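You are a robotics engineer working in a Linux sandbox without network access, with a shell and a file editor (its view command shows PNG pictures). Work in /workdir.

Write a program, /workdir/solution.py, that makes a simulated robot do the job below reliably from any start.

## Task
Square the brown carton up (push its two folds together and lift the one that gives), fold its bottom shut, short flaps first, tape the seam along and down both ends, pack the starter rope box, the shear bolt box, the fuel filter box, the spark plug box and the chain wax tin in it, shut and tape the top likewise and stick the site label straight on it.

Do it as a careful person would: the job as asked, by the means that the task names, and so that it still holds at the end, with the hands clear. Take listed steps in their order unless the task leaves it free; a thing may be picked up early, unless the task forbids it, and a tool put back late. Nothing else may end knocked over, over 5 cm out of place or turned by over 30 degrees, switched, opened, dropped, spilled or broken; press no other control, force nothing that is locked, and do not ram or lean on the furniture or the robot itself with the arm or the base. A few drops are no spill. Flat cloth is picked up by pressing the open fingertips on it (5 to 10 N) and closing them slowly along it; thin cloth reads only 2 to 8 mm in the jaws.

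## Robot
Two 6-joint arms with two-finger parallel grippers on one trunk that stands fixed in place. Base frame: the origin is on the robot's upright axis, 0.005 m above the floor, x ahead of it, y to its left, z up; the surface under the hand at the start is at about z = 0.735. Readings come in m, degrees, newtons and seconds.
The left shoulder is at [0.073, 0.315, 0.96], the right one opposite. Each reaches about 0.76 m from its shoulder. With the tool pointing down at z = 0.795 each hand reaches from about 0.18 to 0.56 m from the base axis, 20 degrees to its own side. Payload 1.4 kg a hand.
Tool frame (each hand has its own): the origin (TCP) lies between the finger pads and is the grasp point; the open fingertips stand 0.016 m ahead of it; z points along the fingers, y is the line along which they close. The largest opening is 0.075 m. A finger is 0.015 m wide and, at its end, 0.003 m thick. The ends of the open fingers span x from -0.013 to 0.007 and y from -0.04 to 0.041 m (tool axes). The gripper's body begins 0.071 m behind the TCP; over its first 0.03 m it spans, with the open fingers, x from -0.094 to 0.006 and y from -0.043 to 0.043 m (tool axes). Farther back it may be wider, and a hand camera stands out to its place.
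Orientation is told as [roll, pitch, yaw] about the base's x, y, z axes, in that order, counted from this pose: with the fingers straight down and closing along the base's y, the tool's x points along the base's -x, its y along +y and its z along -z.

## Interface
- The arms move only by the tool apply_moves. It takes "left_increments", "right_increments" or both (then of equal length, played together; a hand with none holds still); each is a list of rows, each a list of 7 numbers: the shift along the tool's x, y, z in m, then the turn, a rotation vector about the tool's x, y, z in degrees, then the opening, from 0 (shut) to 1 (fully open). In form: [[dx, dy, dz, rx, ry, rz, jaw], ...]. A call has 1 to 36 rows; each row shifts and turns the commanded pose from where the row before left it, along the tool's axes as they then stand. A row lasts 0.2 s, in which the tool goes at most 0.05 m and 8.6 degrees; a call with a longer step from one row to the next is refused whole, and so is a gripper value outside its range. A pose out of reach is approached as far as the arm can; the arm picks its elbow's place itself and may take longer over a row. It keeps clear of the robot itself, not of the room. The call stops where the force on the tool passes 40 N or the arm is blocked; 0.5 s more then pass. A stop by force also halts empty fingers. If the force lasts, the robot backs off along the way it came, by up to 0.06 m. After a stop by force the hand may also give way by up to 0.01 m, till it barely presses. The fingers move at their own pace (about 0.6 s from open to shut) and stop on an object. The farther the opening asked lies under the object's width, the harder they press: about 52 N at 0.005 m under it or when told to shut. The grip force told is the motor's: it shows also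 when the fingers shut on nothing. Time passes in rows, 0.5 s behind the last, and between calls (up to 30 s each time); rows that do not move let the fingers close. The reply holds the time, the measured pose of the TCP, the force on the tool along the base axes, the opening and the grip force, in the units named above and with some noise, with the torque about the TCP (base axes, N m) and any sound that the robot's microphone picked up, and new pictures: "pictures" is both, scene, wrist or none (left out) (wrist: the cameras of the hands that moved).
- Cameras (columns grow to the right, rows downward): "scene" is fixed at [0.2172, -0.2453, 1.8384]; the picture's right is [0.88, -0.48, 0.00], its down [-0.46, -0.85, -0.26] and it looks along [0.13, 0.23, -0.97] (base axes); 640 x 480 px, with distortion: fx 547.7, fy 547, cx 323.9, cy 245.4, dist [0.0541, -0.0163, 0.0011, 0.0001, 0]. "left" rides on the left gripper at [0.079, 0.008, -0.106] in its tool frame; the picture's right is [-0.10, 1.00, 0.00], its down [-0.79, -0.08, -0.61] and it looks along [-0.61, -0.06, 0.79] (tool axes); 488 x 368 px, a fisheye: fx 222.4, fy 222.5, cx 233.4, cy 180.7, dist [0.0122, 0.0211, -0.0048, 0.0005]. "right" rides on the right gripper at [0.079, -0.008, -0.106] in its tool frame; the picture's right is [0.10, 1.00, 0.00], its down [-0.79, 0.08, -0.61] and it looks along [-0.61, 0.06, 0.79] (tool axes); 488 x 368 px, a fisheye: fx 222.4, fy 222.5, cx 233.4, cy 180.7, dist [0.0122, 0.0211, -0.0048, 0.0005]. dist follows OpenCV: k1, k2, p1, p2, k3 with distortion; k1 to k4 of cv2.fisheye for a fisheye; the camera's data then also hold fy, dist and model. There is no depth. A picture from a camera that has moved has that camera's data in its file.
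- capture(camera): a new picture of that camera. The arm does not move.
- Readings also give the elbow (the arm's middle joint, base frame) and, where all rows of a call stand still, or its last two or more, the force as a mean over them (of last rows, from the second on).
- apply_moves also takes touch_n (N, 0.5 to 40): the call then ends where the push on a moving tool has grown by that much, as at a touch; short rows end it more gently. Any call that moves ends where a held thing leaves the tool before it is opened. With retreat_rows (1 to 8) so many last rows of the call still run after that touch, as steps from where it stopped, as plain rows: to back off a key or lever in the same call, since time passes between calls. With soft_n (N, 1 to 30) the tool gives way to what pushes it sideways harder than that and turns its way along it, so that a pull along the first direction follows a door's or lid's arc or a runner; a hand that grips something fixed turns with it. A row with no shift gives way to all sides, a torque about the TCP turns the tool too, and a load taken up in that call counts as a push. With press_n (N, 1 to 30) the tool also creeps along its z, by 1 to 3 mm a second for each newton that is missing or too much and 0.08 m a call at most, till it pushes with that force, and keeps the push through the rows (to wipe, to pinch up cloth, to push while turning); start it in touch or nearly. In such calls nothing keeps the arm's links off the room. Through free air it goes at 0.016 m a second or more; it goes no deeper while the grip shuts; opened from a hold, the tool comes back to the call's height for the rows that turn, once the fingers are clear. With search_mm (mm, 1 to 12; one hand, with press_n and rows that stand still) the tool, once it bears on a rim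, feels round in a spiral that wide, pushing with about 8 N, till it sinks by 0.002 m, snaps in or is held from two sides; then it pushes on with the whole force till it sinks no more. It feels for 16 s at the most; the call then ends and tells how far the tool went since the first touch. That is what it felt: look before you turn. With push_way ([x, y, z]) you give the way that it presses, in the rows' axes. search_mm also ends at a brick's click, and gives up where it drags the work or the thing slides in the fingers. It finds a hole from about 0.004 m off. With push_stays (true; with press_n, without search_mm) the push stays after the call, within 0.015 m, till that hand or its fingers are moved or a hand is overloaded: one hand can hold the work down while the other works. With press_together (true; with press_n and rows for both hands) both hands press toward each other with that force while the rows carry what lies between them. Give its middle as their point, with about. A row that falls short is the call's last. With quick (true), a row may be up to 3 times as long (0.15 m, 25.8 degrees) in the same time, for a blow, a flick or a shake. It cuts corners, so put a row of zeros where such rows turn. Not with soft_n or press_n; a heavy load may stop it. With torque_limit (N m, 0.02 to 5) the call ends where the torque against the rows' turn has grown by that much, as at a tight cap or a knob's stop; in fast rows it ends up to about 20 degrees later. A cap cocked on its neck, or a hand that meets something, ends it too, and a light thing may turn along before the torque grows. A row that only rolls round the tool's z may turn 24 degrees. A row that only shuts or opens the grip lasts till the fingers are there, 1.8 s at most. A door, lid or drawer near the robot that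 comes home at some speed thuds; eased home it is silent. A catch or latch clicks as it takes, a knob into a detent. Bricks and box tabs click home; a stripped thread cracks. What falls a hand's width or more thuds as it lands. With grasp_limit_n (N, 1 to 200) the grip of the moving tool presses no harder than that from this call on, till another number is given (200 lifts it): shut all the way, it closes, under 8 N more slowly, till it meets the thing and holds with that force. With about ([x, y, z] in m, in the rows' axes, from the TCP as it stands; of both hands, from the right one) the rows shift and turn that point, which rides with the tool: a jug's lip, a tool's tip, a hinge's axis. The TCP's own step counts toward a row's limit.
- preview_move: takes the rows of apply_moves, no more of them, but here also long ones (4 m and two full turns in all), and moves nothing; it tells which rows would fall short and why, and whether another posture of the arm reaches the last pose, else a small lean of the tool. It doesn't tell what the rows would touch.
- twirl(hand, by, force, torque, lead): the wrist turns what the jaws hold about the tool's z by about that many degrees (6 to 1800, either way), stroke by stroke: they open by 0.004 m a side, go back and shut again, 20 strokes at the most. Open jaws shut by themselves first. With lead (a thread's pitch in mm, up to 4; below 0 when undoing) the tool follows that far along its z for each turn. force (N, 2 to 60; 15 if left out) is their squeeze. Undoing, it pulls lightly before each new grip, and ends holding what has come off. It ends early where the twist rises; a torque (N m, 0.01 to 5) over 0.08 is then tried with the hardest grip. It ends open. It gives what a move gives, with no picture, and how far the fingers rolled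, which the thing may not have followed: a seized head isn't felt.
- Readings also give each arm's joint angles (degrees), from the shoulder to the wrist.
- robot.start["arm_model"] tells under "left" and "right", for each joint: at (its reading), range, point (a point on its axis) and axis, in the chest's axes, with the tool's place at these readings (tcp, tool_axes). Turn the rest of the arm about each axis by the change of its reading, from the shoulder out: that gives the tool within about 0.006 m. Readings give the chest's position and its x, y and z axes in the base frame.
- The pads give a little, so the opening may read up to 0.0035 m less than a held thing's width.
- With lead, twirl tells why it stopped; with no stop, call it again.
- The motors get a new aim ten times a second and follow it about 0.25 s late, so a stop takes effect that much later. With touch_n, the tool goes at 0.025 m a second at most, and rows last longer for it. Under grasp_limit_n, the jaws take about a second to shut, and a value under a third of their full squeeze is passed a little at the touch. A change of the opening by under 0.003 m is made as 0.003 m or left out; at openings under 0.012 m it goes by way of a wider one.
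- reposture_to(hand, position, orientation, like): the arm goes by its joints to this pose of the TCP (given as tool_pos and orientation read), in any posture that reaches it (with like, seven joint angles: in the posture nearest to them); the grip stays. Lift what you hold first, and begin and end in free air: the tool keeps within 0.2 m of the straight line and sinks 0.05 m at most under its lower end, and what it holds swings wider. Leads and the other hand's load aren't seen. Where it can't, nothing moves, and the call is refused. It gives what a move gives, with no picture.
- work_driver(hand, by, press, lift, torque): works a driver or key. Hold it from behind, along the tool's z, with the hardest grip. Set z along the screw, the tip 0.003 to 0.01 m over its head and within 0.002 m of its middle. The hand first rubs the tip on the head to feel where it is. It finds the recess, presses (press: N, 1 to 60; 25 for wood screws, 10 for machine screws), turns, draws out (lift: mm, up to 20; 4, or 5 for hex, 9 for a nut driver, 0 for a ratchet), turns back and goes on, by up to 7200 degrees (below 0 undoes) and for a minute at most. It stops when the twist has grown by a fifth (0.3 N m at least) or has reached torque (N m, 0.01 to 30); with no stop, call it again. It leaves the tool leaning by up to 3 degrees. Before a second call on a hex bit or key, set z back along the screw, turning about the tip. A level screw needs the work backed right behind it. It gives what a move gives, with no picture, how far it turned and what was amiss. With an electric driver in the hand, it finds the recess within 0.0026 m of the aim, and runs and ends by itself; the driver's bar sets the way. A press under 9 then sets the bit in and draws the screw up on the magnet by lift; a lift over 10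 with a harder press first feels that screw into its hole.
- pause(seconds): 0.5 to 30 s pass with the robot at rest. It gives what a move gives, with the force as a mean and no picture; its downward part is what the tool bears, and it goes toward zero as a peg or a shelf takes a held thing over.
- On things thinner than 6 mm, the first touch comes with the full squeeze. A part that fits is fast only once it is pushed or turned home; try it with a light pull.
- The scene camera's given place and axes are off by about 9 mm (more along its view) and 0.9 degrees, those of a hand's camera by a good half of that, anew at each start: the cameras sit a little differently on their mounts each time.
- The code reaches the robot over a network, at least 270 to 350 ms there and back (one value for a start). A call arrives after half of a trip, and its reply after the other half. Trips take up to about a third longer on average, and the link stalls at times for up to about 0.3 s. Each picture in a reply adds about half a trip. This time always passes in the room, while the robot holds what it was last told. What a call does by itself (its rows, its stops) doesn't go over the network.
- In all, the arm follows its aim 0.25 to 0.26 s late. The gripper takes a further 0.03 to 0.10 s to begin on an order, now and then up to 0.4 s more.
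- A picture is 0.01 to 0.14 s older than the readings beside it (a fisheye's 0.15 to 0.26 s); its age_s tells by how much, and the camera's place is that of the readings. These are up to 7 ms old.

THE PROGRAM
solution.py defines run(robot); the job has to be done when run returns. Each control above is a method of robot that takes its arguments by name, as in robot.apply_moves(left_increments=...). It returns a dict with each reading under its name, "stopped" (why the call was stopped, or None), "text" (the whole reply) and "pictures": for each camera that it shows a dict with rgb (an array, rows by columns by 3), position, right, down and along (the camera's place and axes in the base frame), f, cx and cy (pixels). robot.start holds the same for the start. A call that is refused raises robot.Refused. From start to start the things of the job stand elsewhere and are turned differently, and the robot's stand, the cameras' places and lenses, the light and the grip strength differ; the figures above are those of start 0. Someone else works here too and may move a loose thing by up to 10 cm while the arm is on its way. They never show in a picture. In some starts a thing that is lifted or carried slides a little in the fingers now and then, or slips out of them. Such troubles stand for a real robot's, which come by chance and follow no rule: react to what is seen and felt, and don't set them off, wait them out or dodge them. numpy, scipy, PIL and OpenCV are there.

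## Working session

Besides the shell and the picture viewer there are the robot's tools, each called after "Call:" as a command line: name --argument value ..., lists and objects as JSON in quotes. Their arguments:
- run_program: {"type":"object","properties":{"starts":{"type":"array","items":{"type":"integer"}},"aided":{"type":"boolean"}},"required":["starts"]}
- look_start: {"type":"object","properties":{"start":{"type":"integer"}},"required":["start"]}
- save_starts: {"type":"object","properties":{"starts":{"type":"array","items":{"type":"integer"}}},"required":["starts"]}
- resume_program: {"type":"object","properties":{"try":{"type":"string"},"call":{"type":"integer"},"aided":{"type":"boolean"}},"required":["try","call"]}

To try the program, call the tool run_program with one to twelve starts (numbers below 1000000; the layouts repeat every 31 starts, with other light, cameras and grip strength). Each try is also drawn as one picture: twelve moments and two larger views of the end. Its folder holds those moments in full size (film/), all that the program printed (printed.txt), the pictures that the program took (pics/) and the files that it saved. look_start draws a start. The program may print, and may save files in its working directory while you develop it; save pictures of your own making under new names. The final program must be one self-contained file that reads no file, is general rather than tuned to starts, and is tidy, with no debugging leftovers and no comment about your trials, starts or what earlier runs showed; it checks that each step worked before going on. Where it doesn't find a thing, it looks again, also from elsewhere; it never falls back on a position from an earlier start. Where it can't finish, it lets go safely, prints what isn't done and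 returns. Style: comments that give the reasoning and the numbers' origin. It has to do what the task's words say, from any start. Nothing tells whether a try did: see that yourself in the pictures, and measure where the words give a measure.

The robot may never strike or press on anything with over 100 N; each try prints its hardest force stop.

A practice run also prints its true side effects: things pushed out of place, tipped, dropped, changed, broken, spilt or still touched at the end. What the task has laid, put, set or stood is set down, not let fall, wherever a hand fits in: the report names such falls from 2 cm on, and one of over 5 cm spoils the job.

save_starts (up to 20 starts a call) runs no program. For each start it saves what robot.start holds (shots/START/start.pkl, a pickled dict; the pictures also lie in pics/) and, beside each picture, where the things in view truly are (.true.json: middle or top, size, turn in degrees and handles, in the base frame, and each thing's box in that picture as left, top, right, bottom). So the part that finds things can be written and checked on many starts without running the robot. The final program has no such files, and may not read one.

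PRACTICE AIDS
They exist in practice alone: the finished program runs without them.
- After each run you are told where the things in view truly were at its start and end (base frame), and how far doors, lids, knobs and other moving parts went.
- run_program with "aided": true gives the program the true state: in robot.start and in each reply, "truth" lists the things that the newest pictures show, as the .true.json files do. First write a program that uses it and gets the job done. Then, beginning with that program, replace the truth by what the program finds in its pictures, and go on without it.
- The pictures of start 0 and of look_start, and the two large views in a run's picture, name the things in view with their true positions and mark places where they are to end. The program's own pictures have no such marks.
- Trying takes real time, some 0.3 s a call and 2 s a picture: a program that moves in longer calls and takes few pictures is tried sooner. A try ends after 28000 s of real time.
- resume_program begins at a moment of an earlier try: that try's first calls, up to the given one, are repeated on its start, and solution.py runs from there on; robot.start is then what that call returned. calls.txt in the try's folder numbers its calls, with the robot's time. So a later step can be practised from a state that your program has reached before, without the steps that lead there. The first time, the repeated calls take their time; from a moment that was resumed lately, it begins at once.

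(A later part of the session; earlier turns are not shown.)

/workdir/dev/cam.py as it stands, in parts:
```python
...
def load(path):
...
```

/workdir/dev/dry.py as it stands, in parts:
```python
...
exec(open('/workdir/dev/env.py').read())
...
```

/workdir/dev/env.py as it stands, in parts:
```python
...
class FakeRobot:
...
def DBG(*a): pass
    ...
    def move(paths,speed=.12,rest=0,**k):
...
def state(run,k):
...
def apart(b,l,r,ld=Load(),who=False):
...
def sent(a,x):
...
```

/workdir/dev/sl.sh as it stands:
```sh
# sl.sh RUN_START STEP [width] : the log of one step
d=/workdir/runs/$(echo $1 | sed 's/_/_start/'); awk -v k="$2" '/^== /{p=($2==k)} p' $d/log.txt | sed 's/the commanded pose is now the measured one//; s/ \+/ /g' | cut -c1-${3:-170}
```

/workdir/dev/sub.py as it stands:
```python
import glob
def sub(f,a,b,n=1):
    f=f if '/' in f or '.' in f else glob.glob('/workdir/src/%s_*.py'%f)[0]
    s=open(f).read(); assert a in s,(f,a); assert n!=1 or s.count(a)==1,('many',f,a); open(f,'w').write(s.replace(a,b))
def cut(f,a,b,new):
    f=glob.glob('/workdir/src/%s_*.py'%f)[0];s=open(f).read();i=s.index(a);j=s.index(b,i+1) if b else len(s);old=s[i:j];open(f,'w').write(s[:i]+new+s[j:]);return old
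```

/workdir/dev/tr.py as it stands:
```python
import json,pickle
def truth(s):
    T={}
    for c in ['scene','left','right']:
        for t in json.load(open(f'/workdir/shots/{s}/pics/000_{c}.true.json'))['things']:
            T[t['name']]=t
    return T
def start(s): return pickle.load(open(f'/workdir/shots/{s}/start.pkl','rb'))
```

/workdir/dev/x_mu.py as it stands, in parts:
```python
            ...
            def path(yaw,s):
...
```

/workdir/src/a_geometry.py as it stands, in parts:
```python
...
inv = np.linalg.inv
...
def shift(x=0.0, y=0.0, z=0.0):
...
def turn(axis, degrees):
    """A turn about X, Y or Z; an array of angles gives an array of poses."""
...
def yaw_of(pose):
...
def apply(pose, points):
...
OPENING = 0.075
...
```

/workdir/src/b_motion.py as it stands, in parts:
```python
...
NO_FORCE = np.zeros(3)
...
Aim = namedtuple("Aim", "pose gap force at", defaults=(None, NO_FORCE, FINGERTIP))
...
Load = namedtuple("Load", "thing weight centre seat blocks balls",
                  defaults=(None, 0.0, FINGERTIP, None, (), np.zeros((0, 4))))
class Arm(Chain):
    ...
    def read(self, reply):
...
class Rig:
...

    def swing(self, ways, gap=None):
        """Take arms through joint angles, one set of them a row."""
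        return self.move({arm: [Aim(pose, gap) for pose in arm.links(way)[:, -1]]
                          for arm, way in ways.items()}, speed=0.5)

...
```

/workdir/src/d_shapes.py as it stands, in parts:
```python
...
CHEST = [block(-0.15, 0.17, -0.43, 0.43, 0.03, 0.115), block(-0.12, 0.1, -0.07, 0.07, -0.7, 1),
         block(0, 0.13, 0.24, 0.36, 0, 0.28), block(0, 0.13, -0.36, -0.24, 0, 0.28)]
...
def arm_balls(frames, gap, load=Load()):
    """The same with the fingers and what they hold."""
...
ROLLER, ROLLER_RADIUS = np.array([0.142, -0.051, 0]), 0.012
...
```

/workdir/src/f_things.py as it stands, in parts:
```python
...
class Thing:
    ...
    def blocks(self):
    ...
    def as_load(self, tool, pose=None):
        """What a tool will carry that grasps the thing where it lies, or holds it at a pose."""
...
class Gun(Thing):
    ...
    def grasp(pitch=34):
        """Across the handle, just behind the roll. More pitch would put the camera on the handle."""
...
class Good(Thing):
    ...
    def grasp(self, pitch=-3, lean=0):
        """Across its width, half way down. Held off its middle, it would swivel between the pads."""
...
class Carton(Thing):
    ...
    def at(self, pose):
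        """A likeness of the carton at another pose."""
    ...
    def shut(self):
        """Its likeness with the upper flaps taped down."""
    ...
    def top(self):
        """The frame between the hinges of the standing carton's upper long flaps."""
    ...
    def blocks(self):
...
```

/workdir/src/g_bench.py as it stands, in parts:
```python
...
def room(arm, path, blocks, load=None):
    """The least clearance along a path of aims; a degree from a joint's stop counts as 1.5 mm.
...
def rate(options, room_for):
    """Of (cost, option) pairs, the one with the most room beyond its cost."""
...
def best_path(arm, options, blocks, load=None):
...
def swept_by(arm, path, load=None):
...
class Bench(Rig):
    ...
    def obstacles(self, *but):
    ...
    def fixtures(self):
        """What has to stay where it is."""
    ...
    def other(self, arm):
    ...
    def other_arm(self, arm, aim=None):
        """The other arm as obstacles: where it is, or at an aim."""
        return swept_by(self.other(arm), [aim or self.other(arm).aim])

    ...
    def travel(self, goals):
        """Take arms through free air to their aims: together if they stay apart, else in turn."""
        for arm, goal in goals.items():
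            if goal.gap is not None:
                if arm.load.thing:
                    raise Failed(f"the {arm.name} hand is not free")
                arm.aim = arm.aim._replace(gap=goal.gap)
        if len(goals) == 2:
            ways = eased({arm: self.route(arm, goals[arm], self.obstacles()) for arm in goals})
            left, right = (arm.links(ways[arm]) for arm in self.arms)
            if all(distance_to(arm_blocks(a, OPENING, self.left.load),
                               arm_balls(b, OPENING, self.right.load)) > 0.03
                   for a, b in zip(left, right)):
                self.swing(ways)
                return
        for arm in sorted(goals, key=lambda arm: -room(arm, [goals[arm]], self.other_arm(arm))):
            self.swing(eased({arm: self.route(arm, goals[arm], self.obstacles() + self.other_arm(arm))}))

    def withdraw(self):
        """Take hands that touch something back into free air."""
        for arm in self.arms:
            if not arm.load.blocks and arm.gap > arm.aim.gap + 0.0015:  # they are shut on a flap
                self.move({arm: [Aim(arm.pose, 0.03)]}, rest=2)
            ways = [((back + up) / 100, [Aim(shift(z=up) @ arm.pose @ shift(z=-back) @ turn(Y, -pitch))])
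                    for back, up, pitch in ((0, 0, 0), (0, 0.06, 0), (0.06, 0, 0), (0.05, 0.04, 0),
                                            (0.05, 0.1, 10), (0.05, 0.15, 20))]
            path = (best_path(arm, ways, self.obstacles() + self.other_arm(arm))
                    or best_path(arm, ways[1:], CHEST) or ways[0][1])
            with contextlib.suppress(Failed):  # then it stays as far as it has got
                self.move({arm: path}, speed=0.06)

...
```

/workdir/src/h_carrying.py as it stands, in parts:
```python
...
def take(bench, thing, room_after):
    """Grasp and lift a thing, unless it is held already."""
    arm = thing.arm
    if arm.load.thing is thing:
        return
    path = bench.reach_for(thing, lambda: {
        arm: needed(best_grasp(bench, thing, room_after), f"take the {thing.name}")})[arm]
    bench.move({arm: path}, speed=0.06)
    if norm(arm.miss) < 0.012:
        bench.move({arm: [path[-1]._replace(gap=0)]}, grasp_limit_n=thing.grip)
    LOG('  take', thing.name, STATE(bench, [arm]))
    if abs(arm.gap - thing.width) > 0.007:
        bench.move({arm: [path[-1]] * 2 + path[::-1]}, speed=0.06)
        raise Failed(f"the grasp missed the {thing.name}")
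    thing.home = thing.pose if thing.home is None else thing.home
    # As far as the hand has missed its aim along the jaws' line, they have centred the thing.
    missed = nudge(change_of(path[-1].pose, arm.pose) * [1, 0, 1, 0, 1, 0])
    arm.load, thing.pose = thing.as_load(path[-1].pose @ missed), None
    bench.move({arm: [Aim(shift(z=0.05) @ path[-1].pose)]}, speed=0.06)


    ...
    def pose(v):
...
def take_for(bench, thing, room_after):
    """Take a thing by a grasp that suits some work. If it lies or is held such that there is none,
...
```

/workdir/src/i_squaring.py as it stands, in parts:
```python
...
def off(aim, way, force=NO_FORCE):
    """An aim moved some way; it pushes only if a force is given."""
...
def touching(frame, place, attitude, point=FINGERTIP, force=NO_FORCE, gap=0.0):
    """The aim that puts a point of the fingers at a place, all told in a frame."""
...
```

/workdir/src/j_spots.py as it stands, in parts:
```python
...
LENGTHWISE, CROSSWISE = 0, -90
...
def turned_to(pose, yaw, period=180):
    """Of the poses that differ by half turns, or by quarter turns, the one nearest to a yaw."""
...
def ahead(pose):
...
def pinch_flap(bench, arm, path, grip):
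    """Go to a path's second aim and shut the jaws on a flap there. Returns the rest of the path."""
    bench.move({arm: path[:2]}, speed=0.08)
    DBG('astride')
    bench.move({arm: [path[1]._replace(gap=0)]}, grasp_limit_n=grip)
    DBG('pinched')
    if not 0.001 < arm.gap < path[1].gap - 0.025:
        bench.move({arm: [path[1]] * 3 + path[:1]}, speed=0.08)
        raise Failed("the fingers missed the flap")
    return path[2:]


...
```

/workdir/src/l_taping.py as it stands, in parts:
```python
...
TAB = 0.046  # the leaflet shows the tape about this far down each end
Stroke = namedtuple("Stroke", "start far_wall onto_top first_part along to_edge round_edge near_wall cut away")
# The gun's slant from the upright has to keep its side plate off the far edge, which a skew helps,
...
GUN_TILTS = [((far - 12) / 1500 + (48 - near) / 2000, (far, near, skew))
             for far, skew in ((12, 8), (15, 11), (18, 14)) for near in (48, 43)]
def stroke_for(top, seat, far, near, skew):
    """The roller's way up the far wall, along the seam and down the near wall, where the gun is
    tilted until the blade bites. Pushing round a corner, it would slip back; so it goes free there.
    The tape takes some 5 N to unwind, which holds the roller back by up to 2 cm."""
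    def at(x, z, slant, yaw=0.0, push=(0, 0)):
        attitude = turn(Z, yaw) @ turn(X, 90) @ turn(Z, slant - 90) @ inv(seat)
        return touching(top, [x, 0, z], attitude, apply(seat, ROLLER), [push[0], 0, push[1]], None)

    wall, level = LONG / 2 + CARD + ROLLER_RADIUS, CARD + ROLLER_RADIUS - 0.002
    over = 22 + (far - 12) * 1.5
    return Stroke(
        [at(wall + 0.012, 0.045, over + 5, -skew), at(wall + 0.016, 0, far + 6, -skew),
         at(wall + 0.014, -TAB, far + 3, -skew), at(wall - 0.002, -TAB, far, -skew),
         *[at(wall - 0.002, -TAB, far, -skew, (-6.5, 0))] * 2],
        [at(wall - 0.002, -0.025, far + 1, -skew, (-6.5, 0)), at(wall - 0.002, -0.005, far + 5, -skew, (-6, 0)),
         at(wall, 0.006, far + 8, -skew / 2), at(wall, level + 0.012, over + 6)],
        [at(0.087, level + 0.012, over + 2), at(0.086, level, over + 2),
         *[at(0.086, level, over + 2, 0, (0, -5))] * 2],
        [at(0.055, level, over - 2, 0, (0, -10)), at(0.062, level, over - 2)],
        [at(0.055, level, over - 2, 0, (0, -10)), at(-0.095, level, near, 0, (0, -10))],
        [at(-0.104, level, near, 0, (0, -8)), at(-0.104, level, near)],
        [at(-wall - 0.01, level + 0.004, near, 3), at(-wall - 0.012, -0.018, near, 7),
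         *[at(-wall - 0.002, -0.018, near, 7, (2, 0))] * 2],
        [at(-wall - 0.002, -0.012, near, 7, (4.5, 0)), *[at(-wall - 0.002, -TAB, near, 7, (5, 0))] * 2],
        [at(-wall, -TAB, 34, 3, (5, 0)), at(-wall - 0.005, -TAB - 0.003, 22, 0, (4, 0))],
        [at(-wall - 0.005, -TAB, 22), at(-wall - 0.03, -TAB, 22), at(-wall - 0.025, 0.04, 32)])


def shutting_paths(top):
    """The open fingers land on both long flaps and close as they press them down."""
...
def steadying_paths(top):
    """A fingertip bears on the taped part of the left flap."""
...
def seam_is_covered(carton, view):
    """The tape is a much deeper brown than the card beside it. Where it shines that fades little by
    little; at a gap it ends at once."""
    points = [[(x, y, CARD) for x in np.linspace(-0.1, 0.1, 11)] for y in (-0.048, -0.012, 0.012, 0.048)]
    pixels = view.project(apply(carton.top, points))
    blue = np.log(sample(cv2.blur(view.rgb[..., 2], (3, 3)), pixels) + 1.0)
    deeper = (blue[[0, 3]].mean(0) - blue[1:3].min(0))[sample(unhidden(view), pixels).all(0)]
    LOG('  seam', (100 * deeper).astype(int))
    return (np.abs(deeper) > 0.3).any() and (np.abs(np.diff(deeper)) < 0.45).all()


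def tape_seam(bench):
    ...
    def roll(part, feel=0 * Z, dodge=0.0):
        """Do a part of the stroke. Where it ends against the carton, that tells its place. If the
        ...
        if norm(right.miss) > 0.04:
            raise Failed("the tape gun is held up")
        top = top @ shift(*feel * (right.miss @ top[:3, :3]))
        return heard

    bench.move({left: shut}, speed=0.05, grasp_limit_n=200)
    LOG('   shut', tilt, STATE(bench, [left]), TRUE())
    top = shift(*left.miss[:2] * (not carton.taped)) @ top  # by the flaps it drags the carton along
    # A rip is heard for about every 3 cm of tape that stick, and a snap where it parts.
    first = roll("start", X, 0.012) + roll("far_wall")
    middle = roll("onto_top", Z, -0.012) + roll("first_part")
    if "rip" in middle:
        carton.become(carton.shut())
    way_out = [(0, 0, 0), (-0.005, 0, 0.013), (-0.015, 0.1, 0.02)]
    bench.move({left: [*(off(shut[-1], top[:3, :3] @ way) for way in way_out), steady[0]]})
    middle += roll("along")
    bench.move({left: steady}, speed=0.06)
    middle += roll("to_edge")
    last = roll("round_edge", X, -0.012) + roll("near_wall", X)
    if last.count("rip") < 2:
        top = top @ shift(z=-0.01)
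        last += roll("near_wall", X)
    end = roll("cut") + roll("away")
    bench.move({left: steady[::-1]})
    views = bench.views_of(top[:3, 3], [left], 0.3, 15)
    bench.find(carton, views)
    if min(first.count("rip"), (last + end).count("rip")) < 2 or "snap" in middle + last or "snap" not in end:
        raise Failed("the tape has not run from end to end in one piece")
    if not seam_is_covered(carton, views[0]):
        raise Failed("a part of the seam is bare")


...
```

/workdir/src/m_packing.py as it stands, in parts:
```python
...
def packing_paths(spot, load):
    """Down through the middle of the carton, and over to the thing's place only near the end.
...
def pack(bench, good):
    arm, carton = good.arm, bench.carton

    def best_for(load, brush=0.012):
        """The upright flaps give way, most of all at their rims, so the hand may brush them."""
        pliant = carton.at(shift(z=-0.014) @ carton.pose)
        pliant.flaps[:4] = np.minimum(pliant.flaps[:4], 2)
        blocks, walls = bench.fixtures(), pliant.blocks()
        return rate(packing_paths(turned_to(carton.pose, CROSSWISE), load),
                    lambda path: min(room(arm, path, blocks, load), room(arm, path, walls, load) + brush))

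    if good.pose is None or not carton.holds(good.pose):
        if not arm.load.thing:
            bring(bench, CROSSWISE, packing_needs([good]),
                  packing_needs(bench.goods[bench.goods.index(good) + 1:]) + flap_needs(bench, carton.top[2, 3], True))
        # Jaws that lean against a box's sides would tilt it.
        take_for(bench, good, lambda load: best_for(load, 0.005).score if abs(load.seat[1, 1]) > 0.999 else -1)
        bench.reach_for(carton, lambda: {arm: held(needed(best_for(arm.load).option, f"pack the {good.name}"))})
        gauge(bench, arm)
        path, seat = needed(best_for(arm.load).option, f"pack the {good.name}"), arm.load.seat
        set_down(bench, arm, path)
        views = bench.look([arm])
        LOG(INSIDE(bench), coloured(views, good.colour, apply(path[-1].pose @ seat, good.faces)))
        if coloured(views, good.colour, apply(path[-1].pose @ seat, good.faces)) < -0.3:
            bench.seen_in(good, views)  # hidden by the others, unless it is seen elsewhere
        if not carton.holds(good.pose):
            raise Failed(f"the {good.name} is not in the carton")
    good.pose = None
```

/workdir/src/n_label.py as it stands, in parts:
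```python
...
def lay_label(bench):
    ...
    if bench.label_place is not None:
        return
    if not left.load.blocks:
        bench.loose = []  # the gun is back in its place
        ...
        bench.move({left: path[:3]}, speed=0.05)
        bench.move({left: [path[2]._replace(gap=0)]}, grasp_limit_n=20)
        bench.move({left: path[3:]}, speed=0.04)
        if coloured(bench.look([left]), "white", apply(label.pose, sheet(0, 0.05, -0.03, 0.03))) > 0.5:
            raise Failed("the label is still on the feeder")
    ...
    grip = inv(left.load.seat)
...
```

```bash
cd /workdir && sh dev/sl.sh 124_11 15 230 | sed -n 10,24p; sed -n 99,112p src/d_shapes.py; ls runs/124_start11/pics | tail -6; cat > /tmp/a.py <<'E'
exec(open('/workdir/dev/env.py').read())
b=state('124_11','f');l,r=b.arms;c=b.carton;print(c.pose[:2,3],yaw_of(c.pose));blocks=b.obstacles(c,b.gun)
print(l.joints,r.joints,apart(b,Aim(l.pose,.075),Aim(r.pose,.02),r.load,True))
for cost,t in GUN_TILTS:
  S=stroke_for(ahead(c.top),r.load.seat,*t)
  print(t,round(1e3*room(r,sum(S,[]),blocks)),[ (round(1e3*room(l,p,blocks)),apart(b,p[0],S.start[0],r.load)) for k,p in shutting_paths(ahead(c.top))])
E
python3 /tmp/a.py
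```

```text
 !! #282 {'left hand out of reach, approached as far as the arm can': 'row 1 (row 1: the arm would meet the other arm; short by 0.025 m and 2.0 degrees)'} |l e[-3 6 -1] 1d F[0 0 1] g75 |r e[0 0 0] 0d F[ 4 1 -4] g21
 FAILED #283 reposture_to was refused: it found no way there; nothing moved
 FAILED #283 a move ended early (out of reach)
 !! #286 {'right hand out of reach, approached as far as the arm can': 'row 4 (row 4: the arm would meet the other arm; short by 0.01 m and 1.0 degrees)'} |l e[ 2 0 -8] 1d F[-2 2 -1] g75 |r e[-37 58 37] 13d F[ 5 1 -2] g21
 FAILED #287 reposture_to was refused: it found no way there; nothing moved
 FAILED #287 a move ended early (out of reach)
 fit #292 carton [0.407 0.014] [-154 88 64 95 58 113] m0.66 583 d[ 2 4 -1] btf=52 ftf=52 lbf=89 ltf=91 lw=91 rtf=95 brown=[0.38, 0.08] 27
 gauge #293 tape gun [ 1.576 -1.762 1.793] 0.7179 248.5 [1.504 2.23 0.969]
 !! #294 {'left hand out of reach, approached as far as the arm can': 'row 1 (row 1: the arm would meet the other arm; short by 0.007 m and 1.0 degrees)'} |l e[ 0 2 -10] 1d F[ 0 -2 1] g75 |r e[-1 8 33] 6d F[ 1 0 -2] g21
 FAILED #295 reposture_to was refused: it found no way there; nothing moved
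 FAILED #295 a move ended early (out of reach)
 !! #296 {'left hand out of reach, approached as far as the arm can': 'row 1 (row 1: the arm would meet the other arm; short by 0.008 m and 1.0 degrees)'} |l e[0 0 0] 0d F[ 1 -1 0] g30 |r e[-1 8 33] 6d F[ 1 0 -3] g21
 FAILED #297 reposture_to was refused: it found no way there; nothing moved
 FAILED #297 a move ended early (out of reach)
move:340 <- _mv:2637 <- withdraw:1314 <- recover:1474 <- persist:1465 <- run:2672
def arm_blocks(frames, gap, load):
    """An arm as an obstacle for the other one."""
    half = gap / 2
    in_tool = [block(-0.035, 0.006, -half - 0.009, half + 0.009, -0.014, TIP),
               block(-0.065, 0.006, -half - 0.025, half + 0.025, -0.054, -0.014),
               block(-0.096, 0.008, -0.052, 0.052, -0.084, -0.05),
               block(-0.077, -0.011, -0.033, 0.033, -0.2, -0.084),
               block(-0.01, 0.11, -0.025, 0.025, -0.14, -0.09), *load.blocks]
    return ([(frames[6] @ pose, size) for pose, size in in_tool]
            + [block(-0.098, 0, -0.03, 0.03, -0.03, 0.03, frames[4])]
            + [block(-0.04, 0.04, -0.04, 0.04, -0.03, length + 0.03, frames[k])
               for k, length in ((2, FOREARM), (3, WRIST_LINK))])


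350_left.json
350_left.png
350_right.json
350_right.png
350_scene.json
350_scene.png
[0.407 0.014] -154.21849393503507
[ 48.095  18.979  92.201  41.038 101.683  21.299] [ 25.664  25.947  82.01   18.756  39.281 106.012] (9, np.float64(0.03), np.float64(0.026))
(12, 48, 8) -1000 [(-13, 55), (11, 44), (-35, 70), (-16, 54), (8, 41), (-37, 69), (-9, 53), (17, 40), (-33, 66)]
(12, 43, 8) -1000 [(-13, 55), (11, 44), (-35, 70), (-16, 54), (8, 41), (-37, 69), (-9, 53), (17, 40), (-33, 66)]
(15, 48, 11) 11 [(-13, 36), (11, 23), (-35, 51), (-16, 35), (8, 22), (-37, 51), (-9, 33), (17, 14), (-33, 49)]
(15, 43, 11) 11 [(-13, 36), (11, 23), (-35, 51), (-16, 35), (8, 22), (-37, 51), (-9, 33), (17, 14), (-33, 49)]
(18, 48, 14) 15 [(-13, 16), (11, 2), (-35, 32), (-16, 15), (8, 7), (-37, 32), (-9, 6), (17, -7), (-33, 29)]
(18, 43, 14) 15 [(-13, 16), (11, 2), (-35, 32), (-16, 15), (8, 7), (-37, 32), (-9, 6), (17, -7), (-33, 29)]
```

```bash
cd /workdir && python3 - <<'E'
import cv2,numpy as np
d='runs/124_start11/pics/350_'
a=cv2.imread(d+'scene.png');b=cv2.imread(d+'right.png');c=cv2.imread(d+'left.png')
cv2.imwrite('v/a.png',np.hstack([a,cv2.resize(np.vstack([b,c]),(318,480))]))
E
```

```text
(no output)
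```

View /workdir/v/a.png

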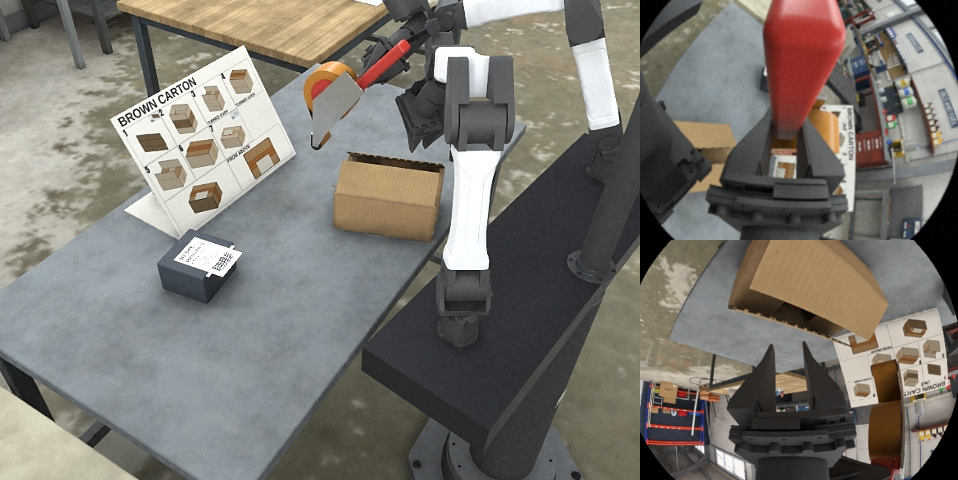

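```bash
cd /workdir && cat > /tmp/a.py <<'E'
exec(open('/workdir/dev/env.py').read())
for run in ['124_11','124_15','124_18','124_19','124_21','124_14','117_3','117_5','117_8','117_10','111_0']:
 for k in (5,15):
  try: b=state(run,k)
  except: continue
  l,r=b.arms;c=b.carton;blocks=b.obstacles(c,b.gun);r.load=b.gun.as_load(Gun.grasp(),np.eye(4));r.gap=.02;top=ahead(c.top)
  t=rate(GUN_TILTS,lambda t:room(r,sum(stroke_for(top,r.load.seat,*t),[]),blocks)).option
  if t is None: continue
  S=stroke_for(top,r.load.seat,*t);p=best_path(l,shutting_paths(top),blocks);st=best_path(l,steadying_paths(top),blocks)
  f=lambda L,R:min(apart(b,sent(l,x),sent(r,y),Load(),True) for x in L for y in R)
  print(run,k,c.pose[:2,3].round(2),round(yaw_of(top)),t,*['%d(%d,%d)'%(a,1e3*x,1e3*y) for a,x,y in (f(p[:1],S.start[:1]),f(p[1:],S.start[:1]),f(p[-1:],S.start+S.far_wall),f(p[-1:],S.onto_top+S.first_part),f([off(p[-1],top[:3,:3]@w) for w in [(-0.005, 0, 0.013)]],S.first_part[-1:]),f(st,S.to_edge+S.round_edge+S.near_wall+S.cut+S.away))])
E
python3 /tmp/a.py
```

```text
124_11 5 [0.4  0.01] 24 (18, 48, 14) 16(30,26) 37(1,1) 71(30,1) 42(30,1) 38(30,1) 120(1,1)
124_11 15 [0.41 0.01] 27 (18, 48, 14) -8(30,26) 28(30,26) 42(30,1) 13(30,1) 10(30,1) 119(1,1)
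124_15 5 [ 0.4  -0.07] 13 (12, 43, 8) 56(1,1) 74(1,1) 101(30,1) 74(30,1) 62(30,1) 120(1,1)
124_15 15 [ 0.41 -0.07] 14 (12, 43, 8) 41(30,26) 63(1,1) 74(30,1) 48(30,1) 34(30,1) 117(1,1)
124_18 5 [ 0.46 -0.12] 3 (15, 48, 11) 27(30,26) 56(1,1) 82(30,1) 60(30,1) 42(30,1) 118(1,1)
124_18 15 [ 0.46 -0.08] 9 (12, 48, 8) 56(1,1) 74(1,1) 104(30,1) 78(30,1) 56(30,1) 116(1,1)
124_19 5 [ 0.42 -0.13] 2 (12, 43, 8) 56(1,1) 74(1,1) 96(30,1) 77(30,1) 55(30,1) 119(1,1)
124_19 15 [ 0.44 -0.1 ] 8 (12, 43, 8) 56(1,1) 74(1,1) 104(30,1) 80(30,1) 57(30,1) 117(1,1)
124_21 5 [ 0.4  -0.05] 18 (15, 48, 11) 37(1,1) 56(1,1) 86(30,1) 58(30,1) 50(30,1) 120(1,1)
124_21 15 [ 0.45 -0.05] 14 (15, 48, 11) 34(30,26) 56(1,1) 88(30,1) 62(30,1) 45(30,1) 117(1,1)
124_14 5 [ 0.5  -0.09] 6 (18, 48, 14) 25(30,26) 50(1,1) 99(30,1) 71(30,1) 54(1,1) 122(1,1)
117_3 5 [ 0.42 -0.1 ] 6 (12, 48, 8) 56(1,1) 74(1,1) 98(30,1) 74(30,1) 56(30,1) 118(1,1)
117_3 15 [ 0.42 -0.07] 21 (15, 43, 11) 13(30,26) 46(30,1) 63(30,1) 40(30,1) 20(30,1) 119(1,1)
117_5 5 [ 0.45 -0.1 ] 11 (18, 48, 14) 4(30,26) 36(30,26) 71(30,1) 48(30,1) 32(30,1) 120(1,1)
117_5 15 [0.44 0.02] 22 (15, 48, 11) 13(30,26) 44(30,1) 56(30,1) 27(30,1) 17(30,1) 116(1,1)
117_8 5 [ 0.42 -0.12] 0 (12, 43, 8) 56(1,1) 74(1,1) 96(30,1) 72(30,1) 56(30,1) 117(1,1)
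117_8 15 [ 0.41 -0.07] 21 (15, 43, 11) 17(30,26) 47(1,1) 63(30,1) 39(30,1) 23(30,1) 119(1,1)
117_10 5 [ 0.39 -0.02] 19 (15, 48, 11) 37(1,1) 56(1,1) 85(30,1) 57(30,1) 49(30,1) 120(1,1)
117_10 15 [ 0.44 -0.02] 20 (15, 48, 11) 15(30,26) 45(1,1) 59(30,1) 32(30,1) 19(30,1) 119(1,1)
111_0 5 [ 0.39 -0.07] 12 (12, 43, 8) 56(1,1) 74(1,1) 100(30,1) 73(30,1) 61(30,1) 119(1,1)
111_0 15 [ 0.41 -0.  ] 27 (18, 43, 14) -7(30,26) 28(30,26) 45(30,1) 15(30,1) 11(30,1) 119(1,1)
```

```bash
cd /workdir && cat > /tmp/a.py <<'E'
exec(open('/workdir/dev/env.py').read())
for r in ('124_14','124_16'):
  b=state(r,'f');c=b.carton;print(r,c.flaps[:4],c.corner,c.pose[:2,3],yaw_of(c.pose))
  for good in b.goods[2:3]:
    arm=good.arm
    for p in (-5,-3,-2,1,5):
      load=good.as_load(good.grasp(p),np.eye(4))
      w=c.at(shift(z=-0.014)@c.pose);w.flaps[:4]=np.minimum(w.flaps[:4],2);walls=w.blocks()
      R=[(round(1e3*room(arm,path,b.fixtures(),load)),round(1e3*room(arm,path,walls,load)),[round(1e3*room(arm,[a],walls,load)) for a in path],np.argmin([room(arm,path,[x],load) for x in walls])) for cost,path in packing_paths(turned_to(c.pose,CROSSWISE),load)]
      print('  ',p,max(R,key=lambda r:min(r[0],r[1]+12)))
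E
python3 /tmp/a.py; sh dev/sl.sh 124_15 7 200 | head -32
```

```text
124_14 [ 2.183  8.009  2.111 15.905] 88.86837382745897 [0.451 0.093] -102.3763586161332
   -5 (15, -11, [15, 25, -3, -3, -11], np.int64(7))
   -3 (2, -10, [33, 25, -2, -2, -10], np.int64(7))
   -2 (3, -9, [34, 25, -2, -3, -9], np.int64(7))
   1 (5, -6, [35, 24, -2, -6, -6], np.int64(10))
   5 (8, -8, [38, 24, -3, -8, -8], np.int64(10))
124_16 [0.057 3.844 4.308 8.361] 88.80627092162933 [0.453 0.052] -108.34206367918155
   -5 (13, -12, [15, 26, -3, -4, -12], np.int64(7))
   -3 (12, -10, [13, 25, -3, -3, -10], np.int64(7))
   -2 (11, -9, [11, 25, -2, -2, -9], np.int64(7))
   1 (8, -7, [8, 23, -2, -7, -7], np.int64(7))
   5 (5, -8, [36, 26, -2, -8, -8], np.int64(10))
== 7 turn the carton over #136 t=480 cpu=52
 spot [ 0.398 -0.078] 11 0.015 here
 tip [ 0.44 -0.075] 12 ['left', 'right'] 0.015
 fit #138 carton [ 0.399 -0.076] [-168 90 90 90 90 90] m0.86 1235 d[1 2 0] bbf=90 fbf=90 lbf=97 rbf=98 brown=[0.389, -0.003] -168
 became 0.7628 0.4768
 fit #142 carton [ 0.444 -0.077] [17 90 90 90 90 90] m0.76 1325 d[ 4 -2 5] bbf=90 fbf=90 rbf=97 brown=[0.429, -0.005] 108
 tip [ 0.38 -0.075] 12 ['right'] 0.015
 fit #145 carton [ 0.444 -0.079] [16 90 90 90 90 90] m0.81 1172 d[ 0 -2 -1] bbf=90 fbf=90 rbf=97 brown=[0.429, -0.005] 108
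 > astride #146 t=524 |l e[-1 -2 3] 1d F[ 1 -1 1] g74 |r e[ 1 1 -1] 1d F[-3 -1 0] g55 bbf=90 fbf=90 rbf=97 brown=[0.429, -0.005] 108
 > pinched #147 t=525 |l e[-1 -2 3] 1d F[ 2 -1 0] g74 |r e[ 3 1 -1] 0d F[-2 0 -2] g42 bbf=90 fbf=90 rbf=97 brown=[0.429, -0.005] 108
 FAILED #148 the fingers missed the flap
 tip [ 0.38 -0.075] 12 ['right'] 0.015
 fit #153 carton [ 0.443 -0.078] [16 90 90 90 90 90] m0.89 961 d[-1 1 0] bbf=90 fbf=90 rbf=97 brown=[0.429, -0.005] 108
 > astride #154 t=543 |l e[-2 -2 -1] 1d F[-3 0 -1] g74 |r e[ 1 2 -1] 0d F[-3 -1 -1] g55 bbf=90 fbf=90 rbf=97 brown=[0.429, -0.005] 108
 > pinched #155 t=545 |l e[-2 -2 -1] 1d F[-2 -1 -2] g74 |r e[ 0 2 -1] 1d F[-1 0 0] g36 bbf=90 fbf=90 rbf=97 brown=[0.429, -0.005] 108
 FAILED #156 the fingers missed the flap
 tip [ 0.38 -0.075] 12 ['right'] 0.015
 fit #161 carton [ 0.443 -0.079] [17 90 90 90 90 90] m0.85 1121 d[ 1 -1 0] bbf=90 fbf=90 rbf=97 brown=[0.429, -0.005] 108
 > astride #162 t=563 |l e[-2 -3 -1] 0d F[-1 0 -2] g74 |r e[ 3 1 -1] 0d F[-2 -1 0] g55 bbf=90 fbf=90 rbf=97 brown=[0.429, -0.005] 108
 > pinched #163 t=564 |l e[-2 -3 -1] 0d F[ 0 -1 -1] g74 |r e[4 2 1] 0d F[-3 0 -1] g38 bbf=90 fbf=90 rbf=97 brown=[0.429, -0.005] 108
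 FAILED #164 the fingers missed the flap
 tip [ 0.38 -0.075] 12 ['right'] 0.015
 fit #169 carton [ 0.443 -0.078] [17 90 90 90 90 90] m0.84 1054 d[0 1 0] bbf=90 fbf=90 rbf=97 brown=[0.429, -0.005] 108
 > astride #170 t=583 |l e[-1 -2 1] 0d F[-3 -1 -1] g74 |r e[-1 2 0] 1d F[-2 -2 -1] g55 bbf=90 fbf=90 rbf=97 brown=[0.429, -0.005] 108
 > pinched #171 t=586 |l e[-1 -2 1] 0d F[-3 -1 -1] g74 |r e[5 5 8] 2d F[2 0 1] g15 bbf=90 fbf=90 rbf=97 rtf=-5 brown=[0.433, -0.004] 24
 became 0.8373 0.4335
 fit #174 carton [ 0.379 -0.077] [-168 90 4 3 2 0] m0.82 1111 d[-1 -2 0] fbf=90 lbf=96 lw=90 brown=[0.371, -0.004] 12
```

```bash
cd /workdir && sed -n 110,180p src/j_spots.py; grep -h -B1 "> pinched" runs/1[12]*_*/log.txt | grep -A1 "astride.*g5[0-9] " | grep pinched | sed 's/.*|l.* \(g[0-9]*\) |r.* \(g[0-9]*\) .*/\1 \2/' | tr '\n' ';'; sh dev/sl.sh 124_11 4 200 | head -8
```

```text
    rolled[2:-5, 2, 3] += 0.004
    rolled[-1, 2, 3] += 0.055
    for dip in (35, 45, 55):
        askew = np.maximum(dip - angles, 0)
        across = 0.026 * sin(askew) / cos(askew)  # how much of the opening the flap takes up
        frames = rolled @ turn(Y, askew - 90) @ np.array([shift(width / 2) for width in across])
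        gaps = [across[0] + 0.037] * 2 + [0] * 11 + [0.04] * 4
        for pitch, along in itertools.product((25, 40, 10, 50), (0, 0.035, -0.035)):
            yield (dip - 35) / 3000 + abs(pitch - 25) / 1e4 + abs(along) / 20, list(map(
                Aim, frames @ hand([0, along, -0.026], -90 * arm.side, pitch), gaps))


def astride(hinge, arm, place, push, pitch, lean, gap):
    """Open jaws that push inward and down with the outer pad; the fingers' shells would slip."""
    return touching(hinge, place * [1, arm.side, 1], turn(X, -arm.side * lean) @ hand(0 * Z, 0, pitch),
                    [0.006, arm.side * gap / 2, TIP], [0, -arm.side * push[0], -push[1]], gap)


def clasping_paths(frames, arm):
    """Both hands hold the carton between their outer pads, just under its upper edges, and take the
    point between them through some frames. Under a squeeze of 9 N the soft wrists would buckle."""
    # How far the pads are out and up from where they hold, and the squeeze.
    closing = [(0.012, 0.06, 0), (0.012, 0, 0), (0, 0, 0)]
    stages = [*((frames[0], *stage) for stage in closing), *((frame, 0, 0, 5) for frame in frames),
              *((frames[-1], *stage) for stage in closing[::-1])]
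    for pitch, lean in itertools.product((15, 28, 3, 40), (48, 57)):
        yield abs(pitch - 15) / 1e4 + (lean - 48) / 3000, [
            astride(frame, arm, np.array([0, SHORT / 2 + CARD + out, up]), (squeeze, -0.1 * squeeze), pitch, lean, OPENING)
            for frame, out, up, squeeze in stages]


def tipping_paths(carton, goal, arm):
    """Lifted by its near upper corner, the standing carton swings under that by its own weight.
    It is then let down over the edge that is lowest."""
    corner = np.array([-LONG / 2 - CARD + 0.022, 0, carton.top[2, 3] + CARD - 0.022])
    start, edge = ahead(carton.pose) @ shift(*corner), goal @ shift(-carton.body[2, 3])
    return clasping_paths([start, start, *(
        edge @ shift(*apply(turn(Y, angle), corner - (LONG / 2 + CARD) * X) + lift * Z)
        for angle, lift in ((54, 0.004), (63, 0.002), (72, 0), (81, 0), (90, -0.002), (90, -0.002)))], arm)


def tipping_needs(bench, carton, goal=None):
    """What each hand has to do to tip the carton, about where it is or toward a goal."""
    paths_for = tipping_paths if carton.stands else raising_paths
    return [Need(arm, list(paths_for(carton, ahead(carton.pose if goal is None else goal), arm)))
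            for arm in bench.arms]


def tip_over(bench, yaw, later=()):
    """Roll the carton a quarter turn away from the robot: both hands lay it down, one raises it."""
    carton, blocks = bench.carton, bench.fixtures()
    tipped = carton.tipped(ahead(carton.pose))
    raising = tipping_needs(bench, tipped.at(np.eye(4)))

    def needs_for(spot, arms):
        return [need for need in tipping_needs(bench, carton, spot) if need.arm in arms]

    def room_for(plan):
        spare = room_at(np.eye(4), needs_for(*plan), blocks)
        if spare > 0 and carton.stands:
            return min(spare, max(room_at(plan[0], [need], blocks) for need in raising))
        return with_later(spare, plan[0], later, blocks)

    plans = [(cost + abs(change[5]) / 1e4, (spot, arms)) for cost, spot in spots_for(bench, tipped, yaw)
             for change in [change_of(ahead(carton.pose), ahead(spot))] if norm(change[:2]) < 0.16 and abs(change[5]) < 25
             for arms in ([bench.arms] if carton.stands else zip(bench.arms))]
    spot, arms = choose(plans, room_for, "tip the carton")
    LOG('  tip', spot[:2, 3], int(yaw_of(spot)), [arm.name for arm in arms], room_for((spot, arms)))
    make_way(bench, [hull(carton, carton.pose, 0), hull(tipped, spot, 0.025)], needs=needs_for(spot, arms))
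    paths = bench.reach_for_carton(lambda arm: needs_for(spot, [arm])[0].options, "tip the carton", arms)
    if not carton.stands:
g16 g70;g0 g17;g16 g49;g17 g69;g0 g16;g16 g69;g15 g74;g74 g42;g74 g36;g74 g38;g74 g15;g74 g14;g75 g15;== 4 fold the bottom's long flaps #77 t=260 cpu=27
 spot [0.4 0. ] 24 0.01375 
 fit #80 carton [0.373 0.13 ] [-80 89 -3 93 2 102] m0.80 1203 d[ 0 -2 0] lbf=96 lw=87 rbf=95 brown=[0.302, 0.124] -80
 > astride #81 t=273 |l e[-2 0 -2] 0d F[-1 -2 -2] g0 |r e[-1 1 -1] 0d F[2 2 0] g40 lbf=96 lw=87 rbf=95 brown=[0.302, 0.124] -80
 > pinched #82 t=274 |l e[-2 0 -2] 0d F[-2 -2 -2] g0 |r e[-2 1 -1] 0d F[2 2 1] g15 lbf=96 lw=87 rbf=95 brown=[0.302, 0.124] -80
 FAILED #83 the fingers missed the flap
 spot [0.4 0. ] 24 0.01375 
 fit #88 carton [0.374 0.132] [-80 88 -3 92 2 101] m0.80 1348 d[1 2 0] lbf=96 lw=87 rbf=95 brown=[0.302, 0.124] -80
```

```bash
cd /workdir && sh dev/sl.sh 124_21 1 200 | sed -n 4,10p; sh dev/sl.sh 124_19 12 200 | head -8; sh dev/sl.sh 124_19 10 200 | head -14;  grep "^14[678]\|^17[01]" runs/124_start15/calls.txt; grep -n "def DBG" -B1 dev/hook.py
```

```text
 fit #20 spark plug box [0.324 0.256] [148] m1.00 353 d[2 0 0] 
 take spark plug box |l e[-6 1 -3] 1d F[0 0 0] g0
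 FAILED #23 the grasp missed the spark plug box
 fit #27 spark plug box NO [0.324 0.256] [148] m0.00 393 d[0 0 0] 
 fit #27 spark plug box NO [0.324 0.256] [148] m0.00 393 d[0 0 0] 
 fit #27 spark plug box [0.349 0.324] [155] m0.99 333 d[25 68 7] 
 FAILED #27 the spark plug box is not where the hands expect it
== 12 pack the chain wax tin #206 t=703 cpu=67
 spot [ 0.32 -0.049] -91 0.015 here
 fit #208 chain wax tin [ 0.391 -0.583] [0] m1.00 308 d[2 0 0] 
 take chain wax tin |r e[-5 0 -3] 1d F[0 0 0] g0
 FAILED #211 the grasp missed the chain wax tin
 spot [ 0.32 -0.049] -91 0.015 here
 fit #215 chain wax tin NO [ 0.391 -0.583] [0] m0.00 305 d[0 0 0] 
 fit #215 chain wax tin NO [ 0.391 -0.583] [0] m0.00 305 d[0 0 0] 
== 10 pack the fuel filter box #172 t=607 cpu=60
 spot [ 0.319 -0.05 ] -90 0.008551 here
 fit #174 fuel filter box [0.434 0.401] [50] m1.00 340 d[-1 0 0] 
 take fuel filter box |l e[-4 0 -2] 0d F[1 0 1] g39
 !! #177 {'stopped': 'stopped in row 5 (left hand): the held thing left the tool; '} |l e[-1 1 51] 0d F[ 1 0 -1] g28 |r e[-5 2 0] 0d F[1 0 1] g39
 FAILED #178 a move ended early (stopped in row 5 (left hand): the held thing left the tool; )
 fit #182 fuel filter box [0.428 0.407] [57] m1.00 285 d[-7 4 7] 
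 spot [ 0.319 -0.05 ] -90 0.008551 here
 fit #184 fuel filter box [0.429 0.407] [58] m1.00 349 d[0 0 1] 
 take fuel filter box |l e[-2 -2 -2] 1d F[-1 0 1] g39
 fit #190 carton [ 0.319 -0.05 ] [-91 89 2 3 0 4] m0.84 856 d[ 0 0 -1] fbf=90 lw=91 brown=[0.25, -0.046] 89
 gauge #191 fuel filter box [-0.6 3.619 0.114] 1 187.6 [2.057 2.063 4.303]
 down |l e[ 3 -5 7] 2d F[ 0 -1 1] g39
rope[ 3 42 18] y1 t0; bolt[-2 44 45] y1 t0; filter[ 4 -47 24] y1 t3; 0.5508171
146 523.8 s apply_moves
147 525.0 s apply_moves
148 527.3 s apply_moves
170 582.8 s apply_moves
171 586.2 s apply_moves
12-    return ' '.join('|%s e%s %.0fd F%s g%d'%(a.name[0],((apply(a.pose,a.aim.at)-apply(a.aim.pose,a.aim.at))*1e3).round().astype(int),norm(change_of(a.pose,a.aim.pose)[3:]),a.felt.round().astype(int),a.gap*1e3) for a in arms or b.arms)
13:def DBG(tag,level=1):
```

```bash
cd /workdir && python3 - <<'E'
exec(open('/workdir/dev/sub.py').read())
sub('b','''    def swing(self''','''    def shut(self, arm, grip):
        """Shut the jaws with some force; the reply may come while they still creep."""
        for _ in range(5):
            before = arm.gap
            self.move({arm: [arm.aim._replace(gap=0)]}, grasp_limit_n=grip)
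            if before - arm.gap < 0.001:
                return

    def swing(self''')
sub('h','''        bench.move({arm: [path[-1]._replace(gap=0)]}, grasp_limit_n=thing.grip)''','''        bench.shut(arm, thing.grip)''')
sub('j','''    bench.move({arm: [path[1]._replace(gap=0)]}, grasp_limit_n=grip)''','''    bench.shut(arm, grip)''')
sub('n','''        bench.move({left: [path[2]._replace(gap=0)]}, grasp_limit_n=20)
        bench.move({left: path[3:]}, speed=0.04)
''','''        for aim in [path[2]] * 2 + path[2:]:
            with contextlib.suppress(Failed):  # once a finger is on its glue, there is no way back
                bench.move({left: [aim._replace(gap=0)]}, speed=0.04, grasp_limit_n=20)
            DBG('peel')
''')
sub('g','''        """The other arm as obstacles: where it is, or at an aim."""
        return swept_by(self.other(arm), [aim or self.other(arm).aim])''','''        """The other arm, where it is or at an aim, with the distance that the robot keeps from it."""
        return [(at, half + 0.015) for at, half in swept_by(self.other(arm), [aim or self.other(arm).aim])]''')
sub('g','''            if not arm.load.blocks and arm.gap > arm.aim.gap + 0.0015:  # they are shut on a flap
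                self.move({arm: [Aim(arm.pose, 0.03)]}, rest=2)
            ways = [((back + up) / 100, [Aim(shift(z=up) @ arm.pose @ shift(z=-back) @ turn(Y, -pitch))])
                    for back, up, pitch in ((0, 0, 0), (0, 0.06, 0), (0.06, 0, 0), (0.05, 0.04, 0),
                                            (0.05, 0.1, 10), (0.05, 0.15, 20))]
''','''            ways = [((back + up + 2 * out) / 100,
                     [Aim(shift(0, out * arm.side, up) @ arm.pose @ shift(z=-back) @ turn(Y, -pitch))])
                    for back, up, pitch in ((0, 0, 0), (0, 0.06, 0), (0.06, 0, 0), (0.05, 0.04, 0),
                                            (0.05, 0.1, 10), (0.05, 0.15, 20)) for out in (0, 0.05)]
''')
sub('g','''best_path(arm, ways[1:], CHEST) or ways[0][1])
            with contextlib.suppress(Failed):  # then it stays as far as it has got
''','''best_path(arm, ways[2:], CHEST) or ways[0][1])
            with contextlib.suppress(Failed):  # then it stays as far as it has got
                if not arm.load.blocks and arm.gap > arm.aim.gap + 0.0015:  # it is shut on a flap
                    self.move({arm: [Aim(arm.pose, max(arm.gap, 0.03))]}, rest=2)
''')
sub('g','''arm_balls(b, OPENING, self.right.load)) > 0.03''','''arm_balls(b, OPENING, self.right.load)) > 0.04''')
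sub('l','''        [at(wall + 0.012, 0.045, over + 5, -skew), at(''','''        [off(at(wall + 0.016, 0.045, over + 5, -skew), -0.05 * top[:3, 1]), at(''')
sub('l','''        [at(-wall - 0.002, -0.012, near, 7, (4.5, 0)), *[at(-wall - 0.002, -TAB, near, 7, (5, 0))] * 2],
''','''        [at(-wall - 0.002, -0.012, near, 7, (4.5, 0)), *tab_end],
        tab_end,
''')
sub('l','''    return Stroke(
''','''    tab_end = [at(-wall - 0.002, -TAB, near, 7, (5, 0))] * 2
    return Stroke(
''')
sub('l','near_wall cut away','near_wall tab_end cut away')
sub('l','''    middle += roll("to_edge")
    last = roll("round_edge", X, -0.012) + roll("near_wall", X)
    if last.count("rip") < 2:
        top = top @ shift(z=-0.01)
        last += roll("near_wall", X)
    end = roll("cut") + roll("away")
''','''    middle += roll("to_edge") + roll("round_edge", X, -0.012)
    last = roll("near_wall", X)
    if (first + middle + last).count("rip") < RIPS:
        top = top @ shift(z=-0.012)
        last += roll("tab_end")
    last += roll("cut") + roll("away")
''')
sub('l','''    if min(first.count("rip"), (last + end).count("rip")) < 2 or "snap" in middle + last or "snap" not in end:
''','''    if (first.count("rip") < 2 or (first + middle + last).count("rip") < RIPS - 1
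            or "snap" in middle or "snap" not in last):
''')
sub('l','''    # A rip is heard for about every 3 cm of tape that stick, and a snap where it parts.
''','')
sub('l','''Stroke = namedtuple''','''RIPS = 11  # for the whole strip: a rip is heard for about every 3 cm, and a snap where it parts
Stroke = namedtuple''')
sub('l','''    """The tape is a much deeper brown than the card beside it. Where it shines that fades little by
    little; at a gap it ends at once."""''','''    """The tape is a much deeper brown than the card beside it, or paler where it shines."""''')
sub('l','''    return (np.abs(deeper) > 0.3).any() and (np.abs(np.diff(deeper)) < 0.45).all()''','''    return (np.abs(deeper) > 0.08).sum() >= len(deeper) / 2''')
sub('m','''    def best_for(load, brush=0.012):
        """The upright flaps give way, most of all at their rims, so the hand may brush them."""
        pliant = carton.at(shift(z=-0.014) @ carton.pose)
        pliant.flaps[:4] = np.minimum(pliant.flaps[:4], 2)
        blocks, walls = bench.fixtures(), pliant.blocks()
        return rate(packing_paths(turned_to(carton.pose, CROSSWISE), load),
                    lambda path: min(room(arm, path, blocks, load), room(arm, path, walls, load) + brush))
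''','''    def best_for(load, brush=0.02):
        """The upright flaps give way, most of all at their rims, so the hand may brush them."""
        pliant = carton.at(shift(z=-0.014) @ carton.pose)
        pliant.flaps[:4] = np.minimum(pliant.flaps[:4], 2)
        blocks, walls = bench.fixtures(), pliant.blocks()
        return rate(packing_paths(turned_to(carton.pose, CROSSWISE), load), lambda path: min(
            room(arm, path, blocks, load), (room(arm, path, walls, load) + brush) / 2))
''')
sub('m','''        # Jaws that lean against a box's sides would tilt it.
        take_for(bench, good, lambda load: best_for(load, 0.005).score if''','''        # A grasp may brush them 5 mm more than a straight one does. Leaning jaws would tilt the box.
        brush = 0.025 - min(2 * best_for(good.as_load(good.grasp(0), np.eye(4))).room, 0.02)
        take_for(bench, good, lambda load: best_for(load, brush).room if''')
E
cat dev/dall.sh; (python3 dev/dry.py 124_14:10,124_16:10 &  python3 dev/dry.py 124_11:15,13; wait) 2>&1 | cut -c1-200
```

```text
# dry-run benches (args; default all) in 2 processes -> /tmp/dry/N.txt
mkdir -p /tmp/dry; export OMP_NUM_THREADS=1 OPENBLAS_NUM_THREADS=1
echo ${@:-$(seq 0 30)} | tr ' ' '\n' | xargs -P 2 -I{} sh -c 'python3 /workdir/dev/dry.py {} > /tmp/dry/{}.txt 2>&1'
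for n in ${@:-$(seq 0 30)}; do echo "$n: $(grep -E 'park|regrasp|draw' /tmp/dry/$n.txt | awk '{printf "%s:%s ",substr($1,1,1),$3}') $(grep -c apart /tmp/dry/$n.txt | sed 's/^0$//') $(grep -o 'calls.*' /tmp/dry/$n.txt) $(grep -oE '[0-9]+:[2-9][0-9]s|[0-9]+:[0-9]{3}s' /tmp/dry/$n.txt | tr '\n' ' ') $(grep -E 'FAIL|Error' /tmp/dry/$n.txt | cut -c1-170)"; done
# 124_11:15
   arms apart [ 5 36 41 46 51 55 55 56 56]
   arms apart [-2  3]
   arms apart [ 3  8 38 26]
15:2s 16:3s 17:3s 18:2s 19:0s calls 51 secs 191
# 124_14:10
        regrasp fuel filter box
10:7s(0.46 0.10 -101) 11:2s 12:7s(0.44 -0.05 -71) 13:2s 14:4s(0.46 0.05 -155) 15:1s 16:1s 17:3s 18:2s 19:0s calls 129 secs 466
# 124_16:10
        park spark plug box
10:4s(0.46 0.05 -107) 11:2s 12:7s(0.42 -0.05 -96) 13:2s 14:3s(0.46 -0.10 -173) 15:2s 16:3s 17:2s 18:2s 19:0s calls 130 secs 463
# 13
        slide [0. 0. 0.]
        park spark plug box
        park starter rope box
        park spark plug box
        draw shear bolt box
        park spark plug box
        regrasp fuel filter box
1:1s(0.49 -0.20 -84) 2:35s(0.44 -0.07 -102) 3:3s 4:4s(0.48 -0.15 -179) 5:1s 6:1s 7:9s(0.48 -0.12 162) 8:7s(0.46 -0.00 -102) 9:2s 10:6s(0.48 0.08 -101) 11:2s 12:7s(0.48 -0.07 -71) 13:3s 14:4s(0.50 -0.1
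```

```bash
cd /workdir && cat > /tmp/a.py <<'E'
exec(open('/workdir/dev/env.py').read())
for run,k in [('124_11',15),('117_5',5),('111_0',15),('117_3',15),('124_14',5)]:
  b=state(run,k)
  l,r=b.arms;c=b.carton;blocks=b.obstacles(c,b.gun);r.load=b.gun.as_load(Gun.grasp(),np.eye(4));r.gap=.02;top=ahead(c.top)
  t=rate(GUN_TILTS,lambda t:room(r,sum(stroke_for(top,r.load.seat,*t),[]),blocks)).option
  S=stroke_for(top,r.load.seat,*t);p=best_path(l,shutting_paths(top),blocks)
  def at(x,y,z,slant,yaw=0.):
    return touching(top, [x+.127, y, z], turn(Z, yaw) @ turn(X, 90) @ turn(Z, slant - 90) @ inv(r.load.seat), apply(r.load.seat, ROLLER), NO_FORCE, None)
  over=22+(t[0]-12)*1.5
  print(run,t,[(apart(b,p[0],a),round(1e3*room(r,[a],blocks))) for a in (at(.016,0,.045,over+5,-t[2]),at(.016,-.05,.045,over+5,-t[2]),at(.016,-.1,.045,over+5,-t[2]),at(.016,-.05,.045,over+5,0),at(.016,-.05,.045,over,0),at(.03,-.05,.03,over,-t[2]),at(.03,-.05,.03,over,0))])
E
python3 /tmp/a.py
```

```text
124_11 (18, 48, 14) [(-4, 19), (5, 30), (43, 39), (39, 10), (48, -1000), (39, 29), (50, -1000)]
117_5 (18, 48, 14) [(8, 16), (28, 27), (67, 34), (63, 7), (70, -1000), (62, 26), (74, -1000)]
111_0 (18, 43, 14) [(-3, 22), (6, 33), (44, 37), (39, 7), (46, -1000), (40, 28), (47, -1000)]
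117_3 (15, 43, 11) [(18, 34), (33, 36), (68, 21), (55, -1000), (55, -1000), (66, 16), (59, -1000)]
124_14 (18, 48, 14) [(29, 12), (57, 21), (97, 23), (86, -1000), (78, -1000), (89, 12), (87, -1000)]
```

```bash
cd /workdir && python3 - <<'E'
exec(open('/workdir/dev/sub.py').read())
sub('l','''-0.05 * top[:3, 1]), at(''','''-0.1 * top[:3, 1]), at(''')
E
grep -n "0.1 \* top" -A1 src/l_taping.py; python3 dev/mk.py from=124_19:17 dbg=1 cams=wrist
```

```text
26:        [off(at(wall + 0.016, 0.045, over + 5, -skew), -0.1 * top[:3, 1]), at(wall + 0.016, 0, far + 6, -skew),
27-         at(wall + 0.014, -TAB, far + 3, -skew), at(wall - 0.002, -TAB, far, -skew),
resume 124_start19 300
```

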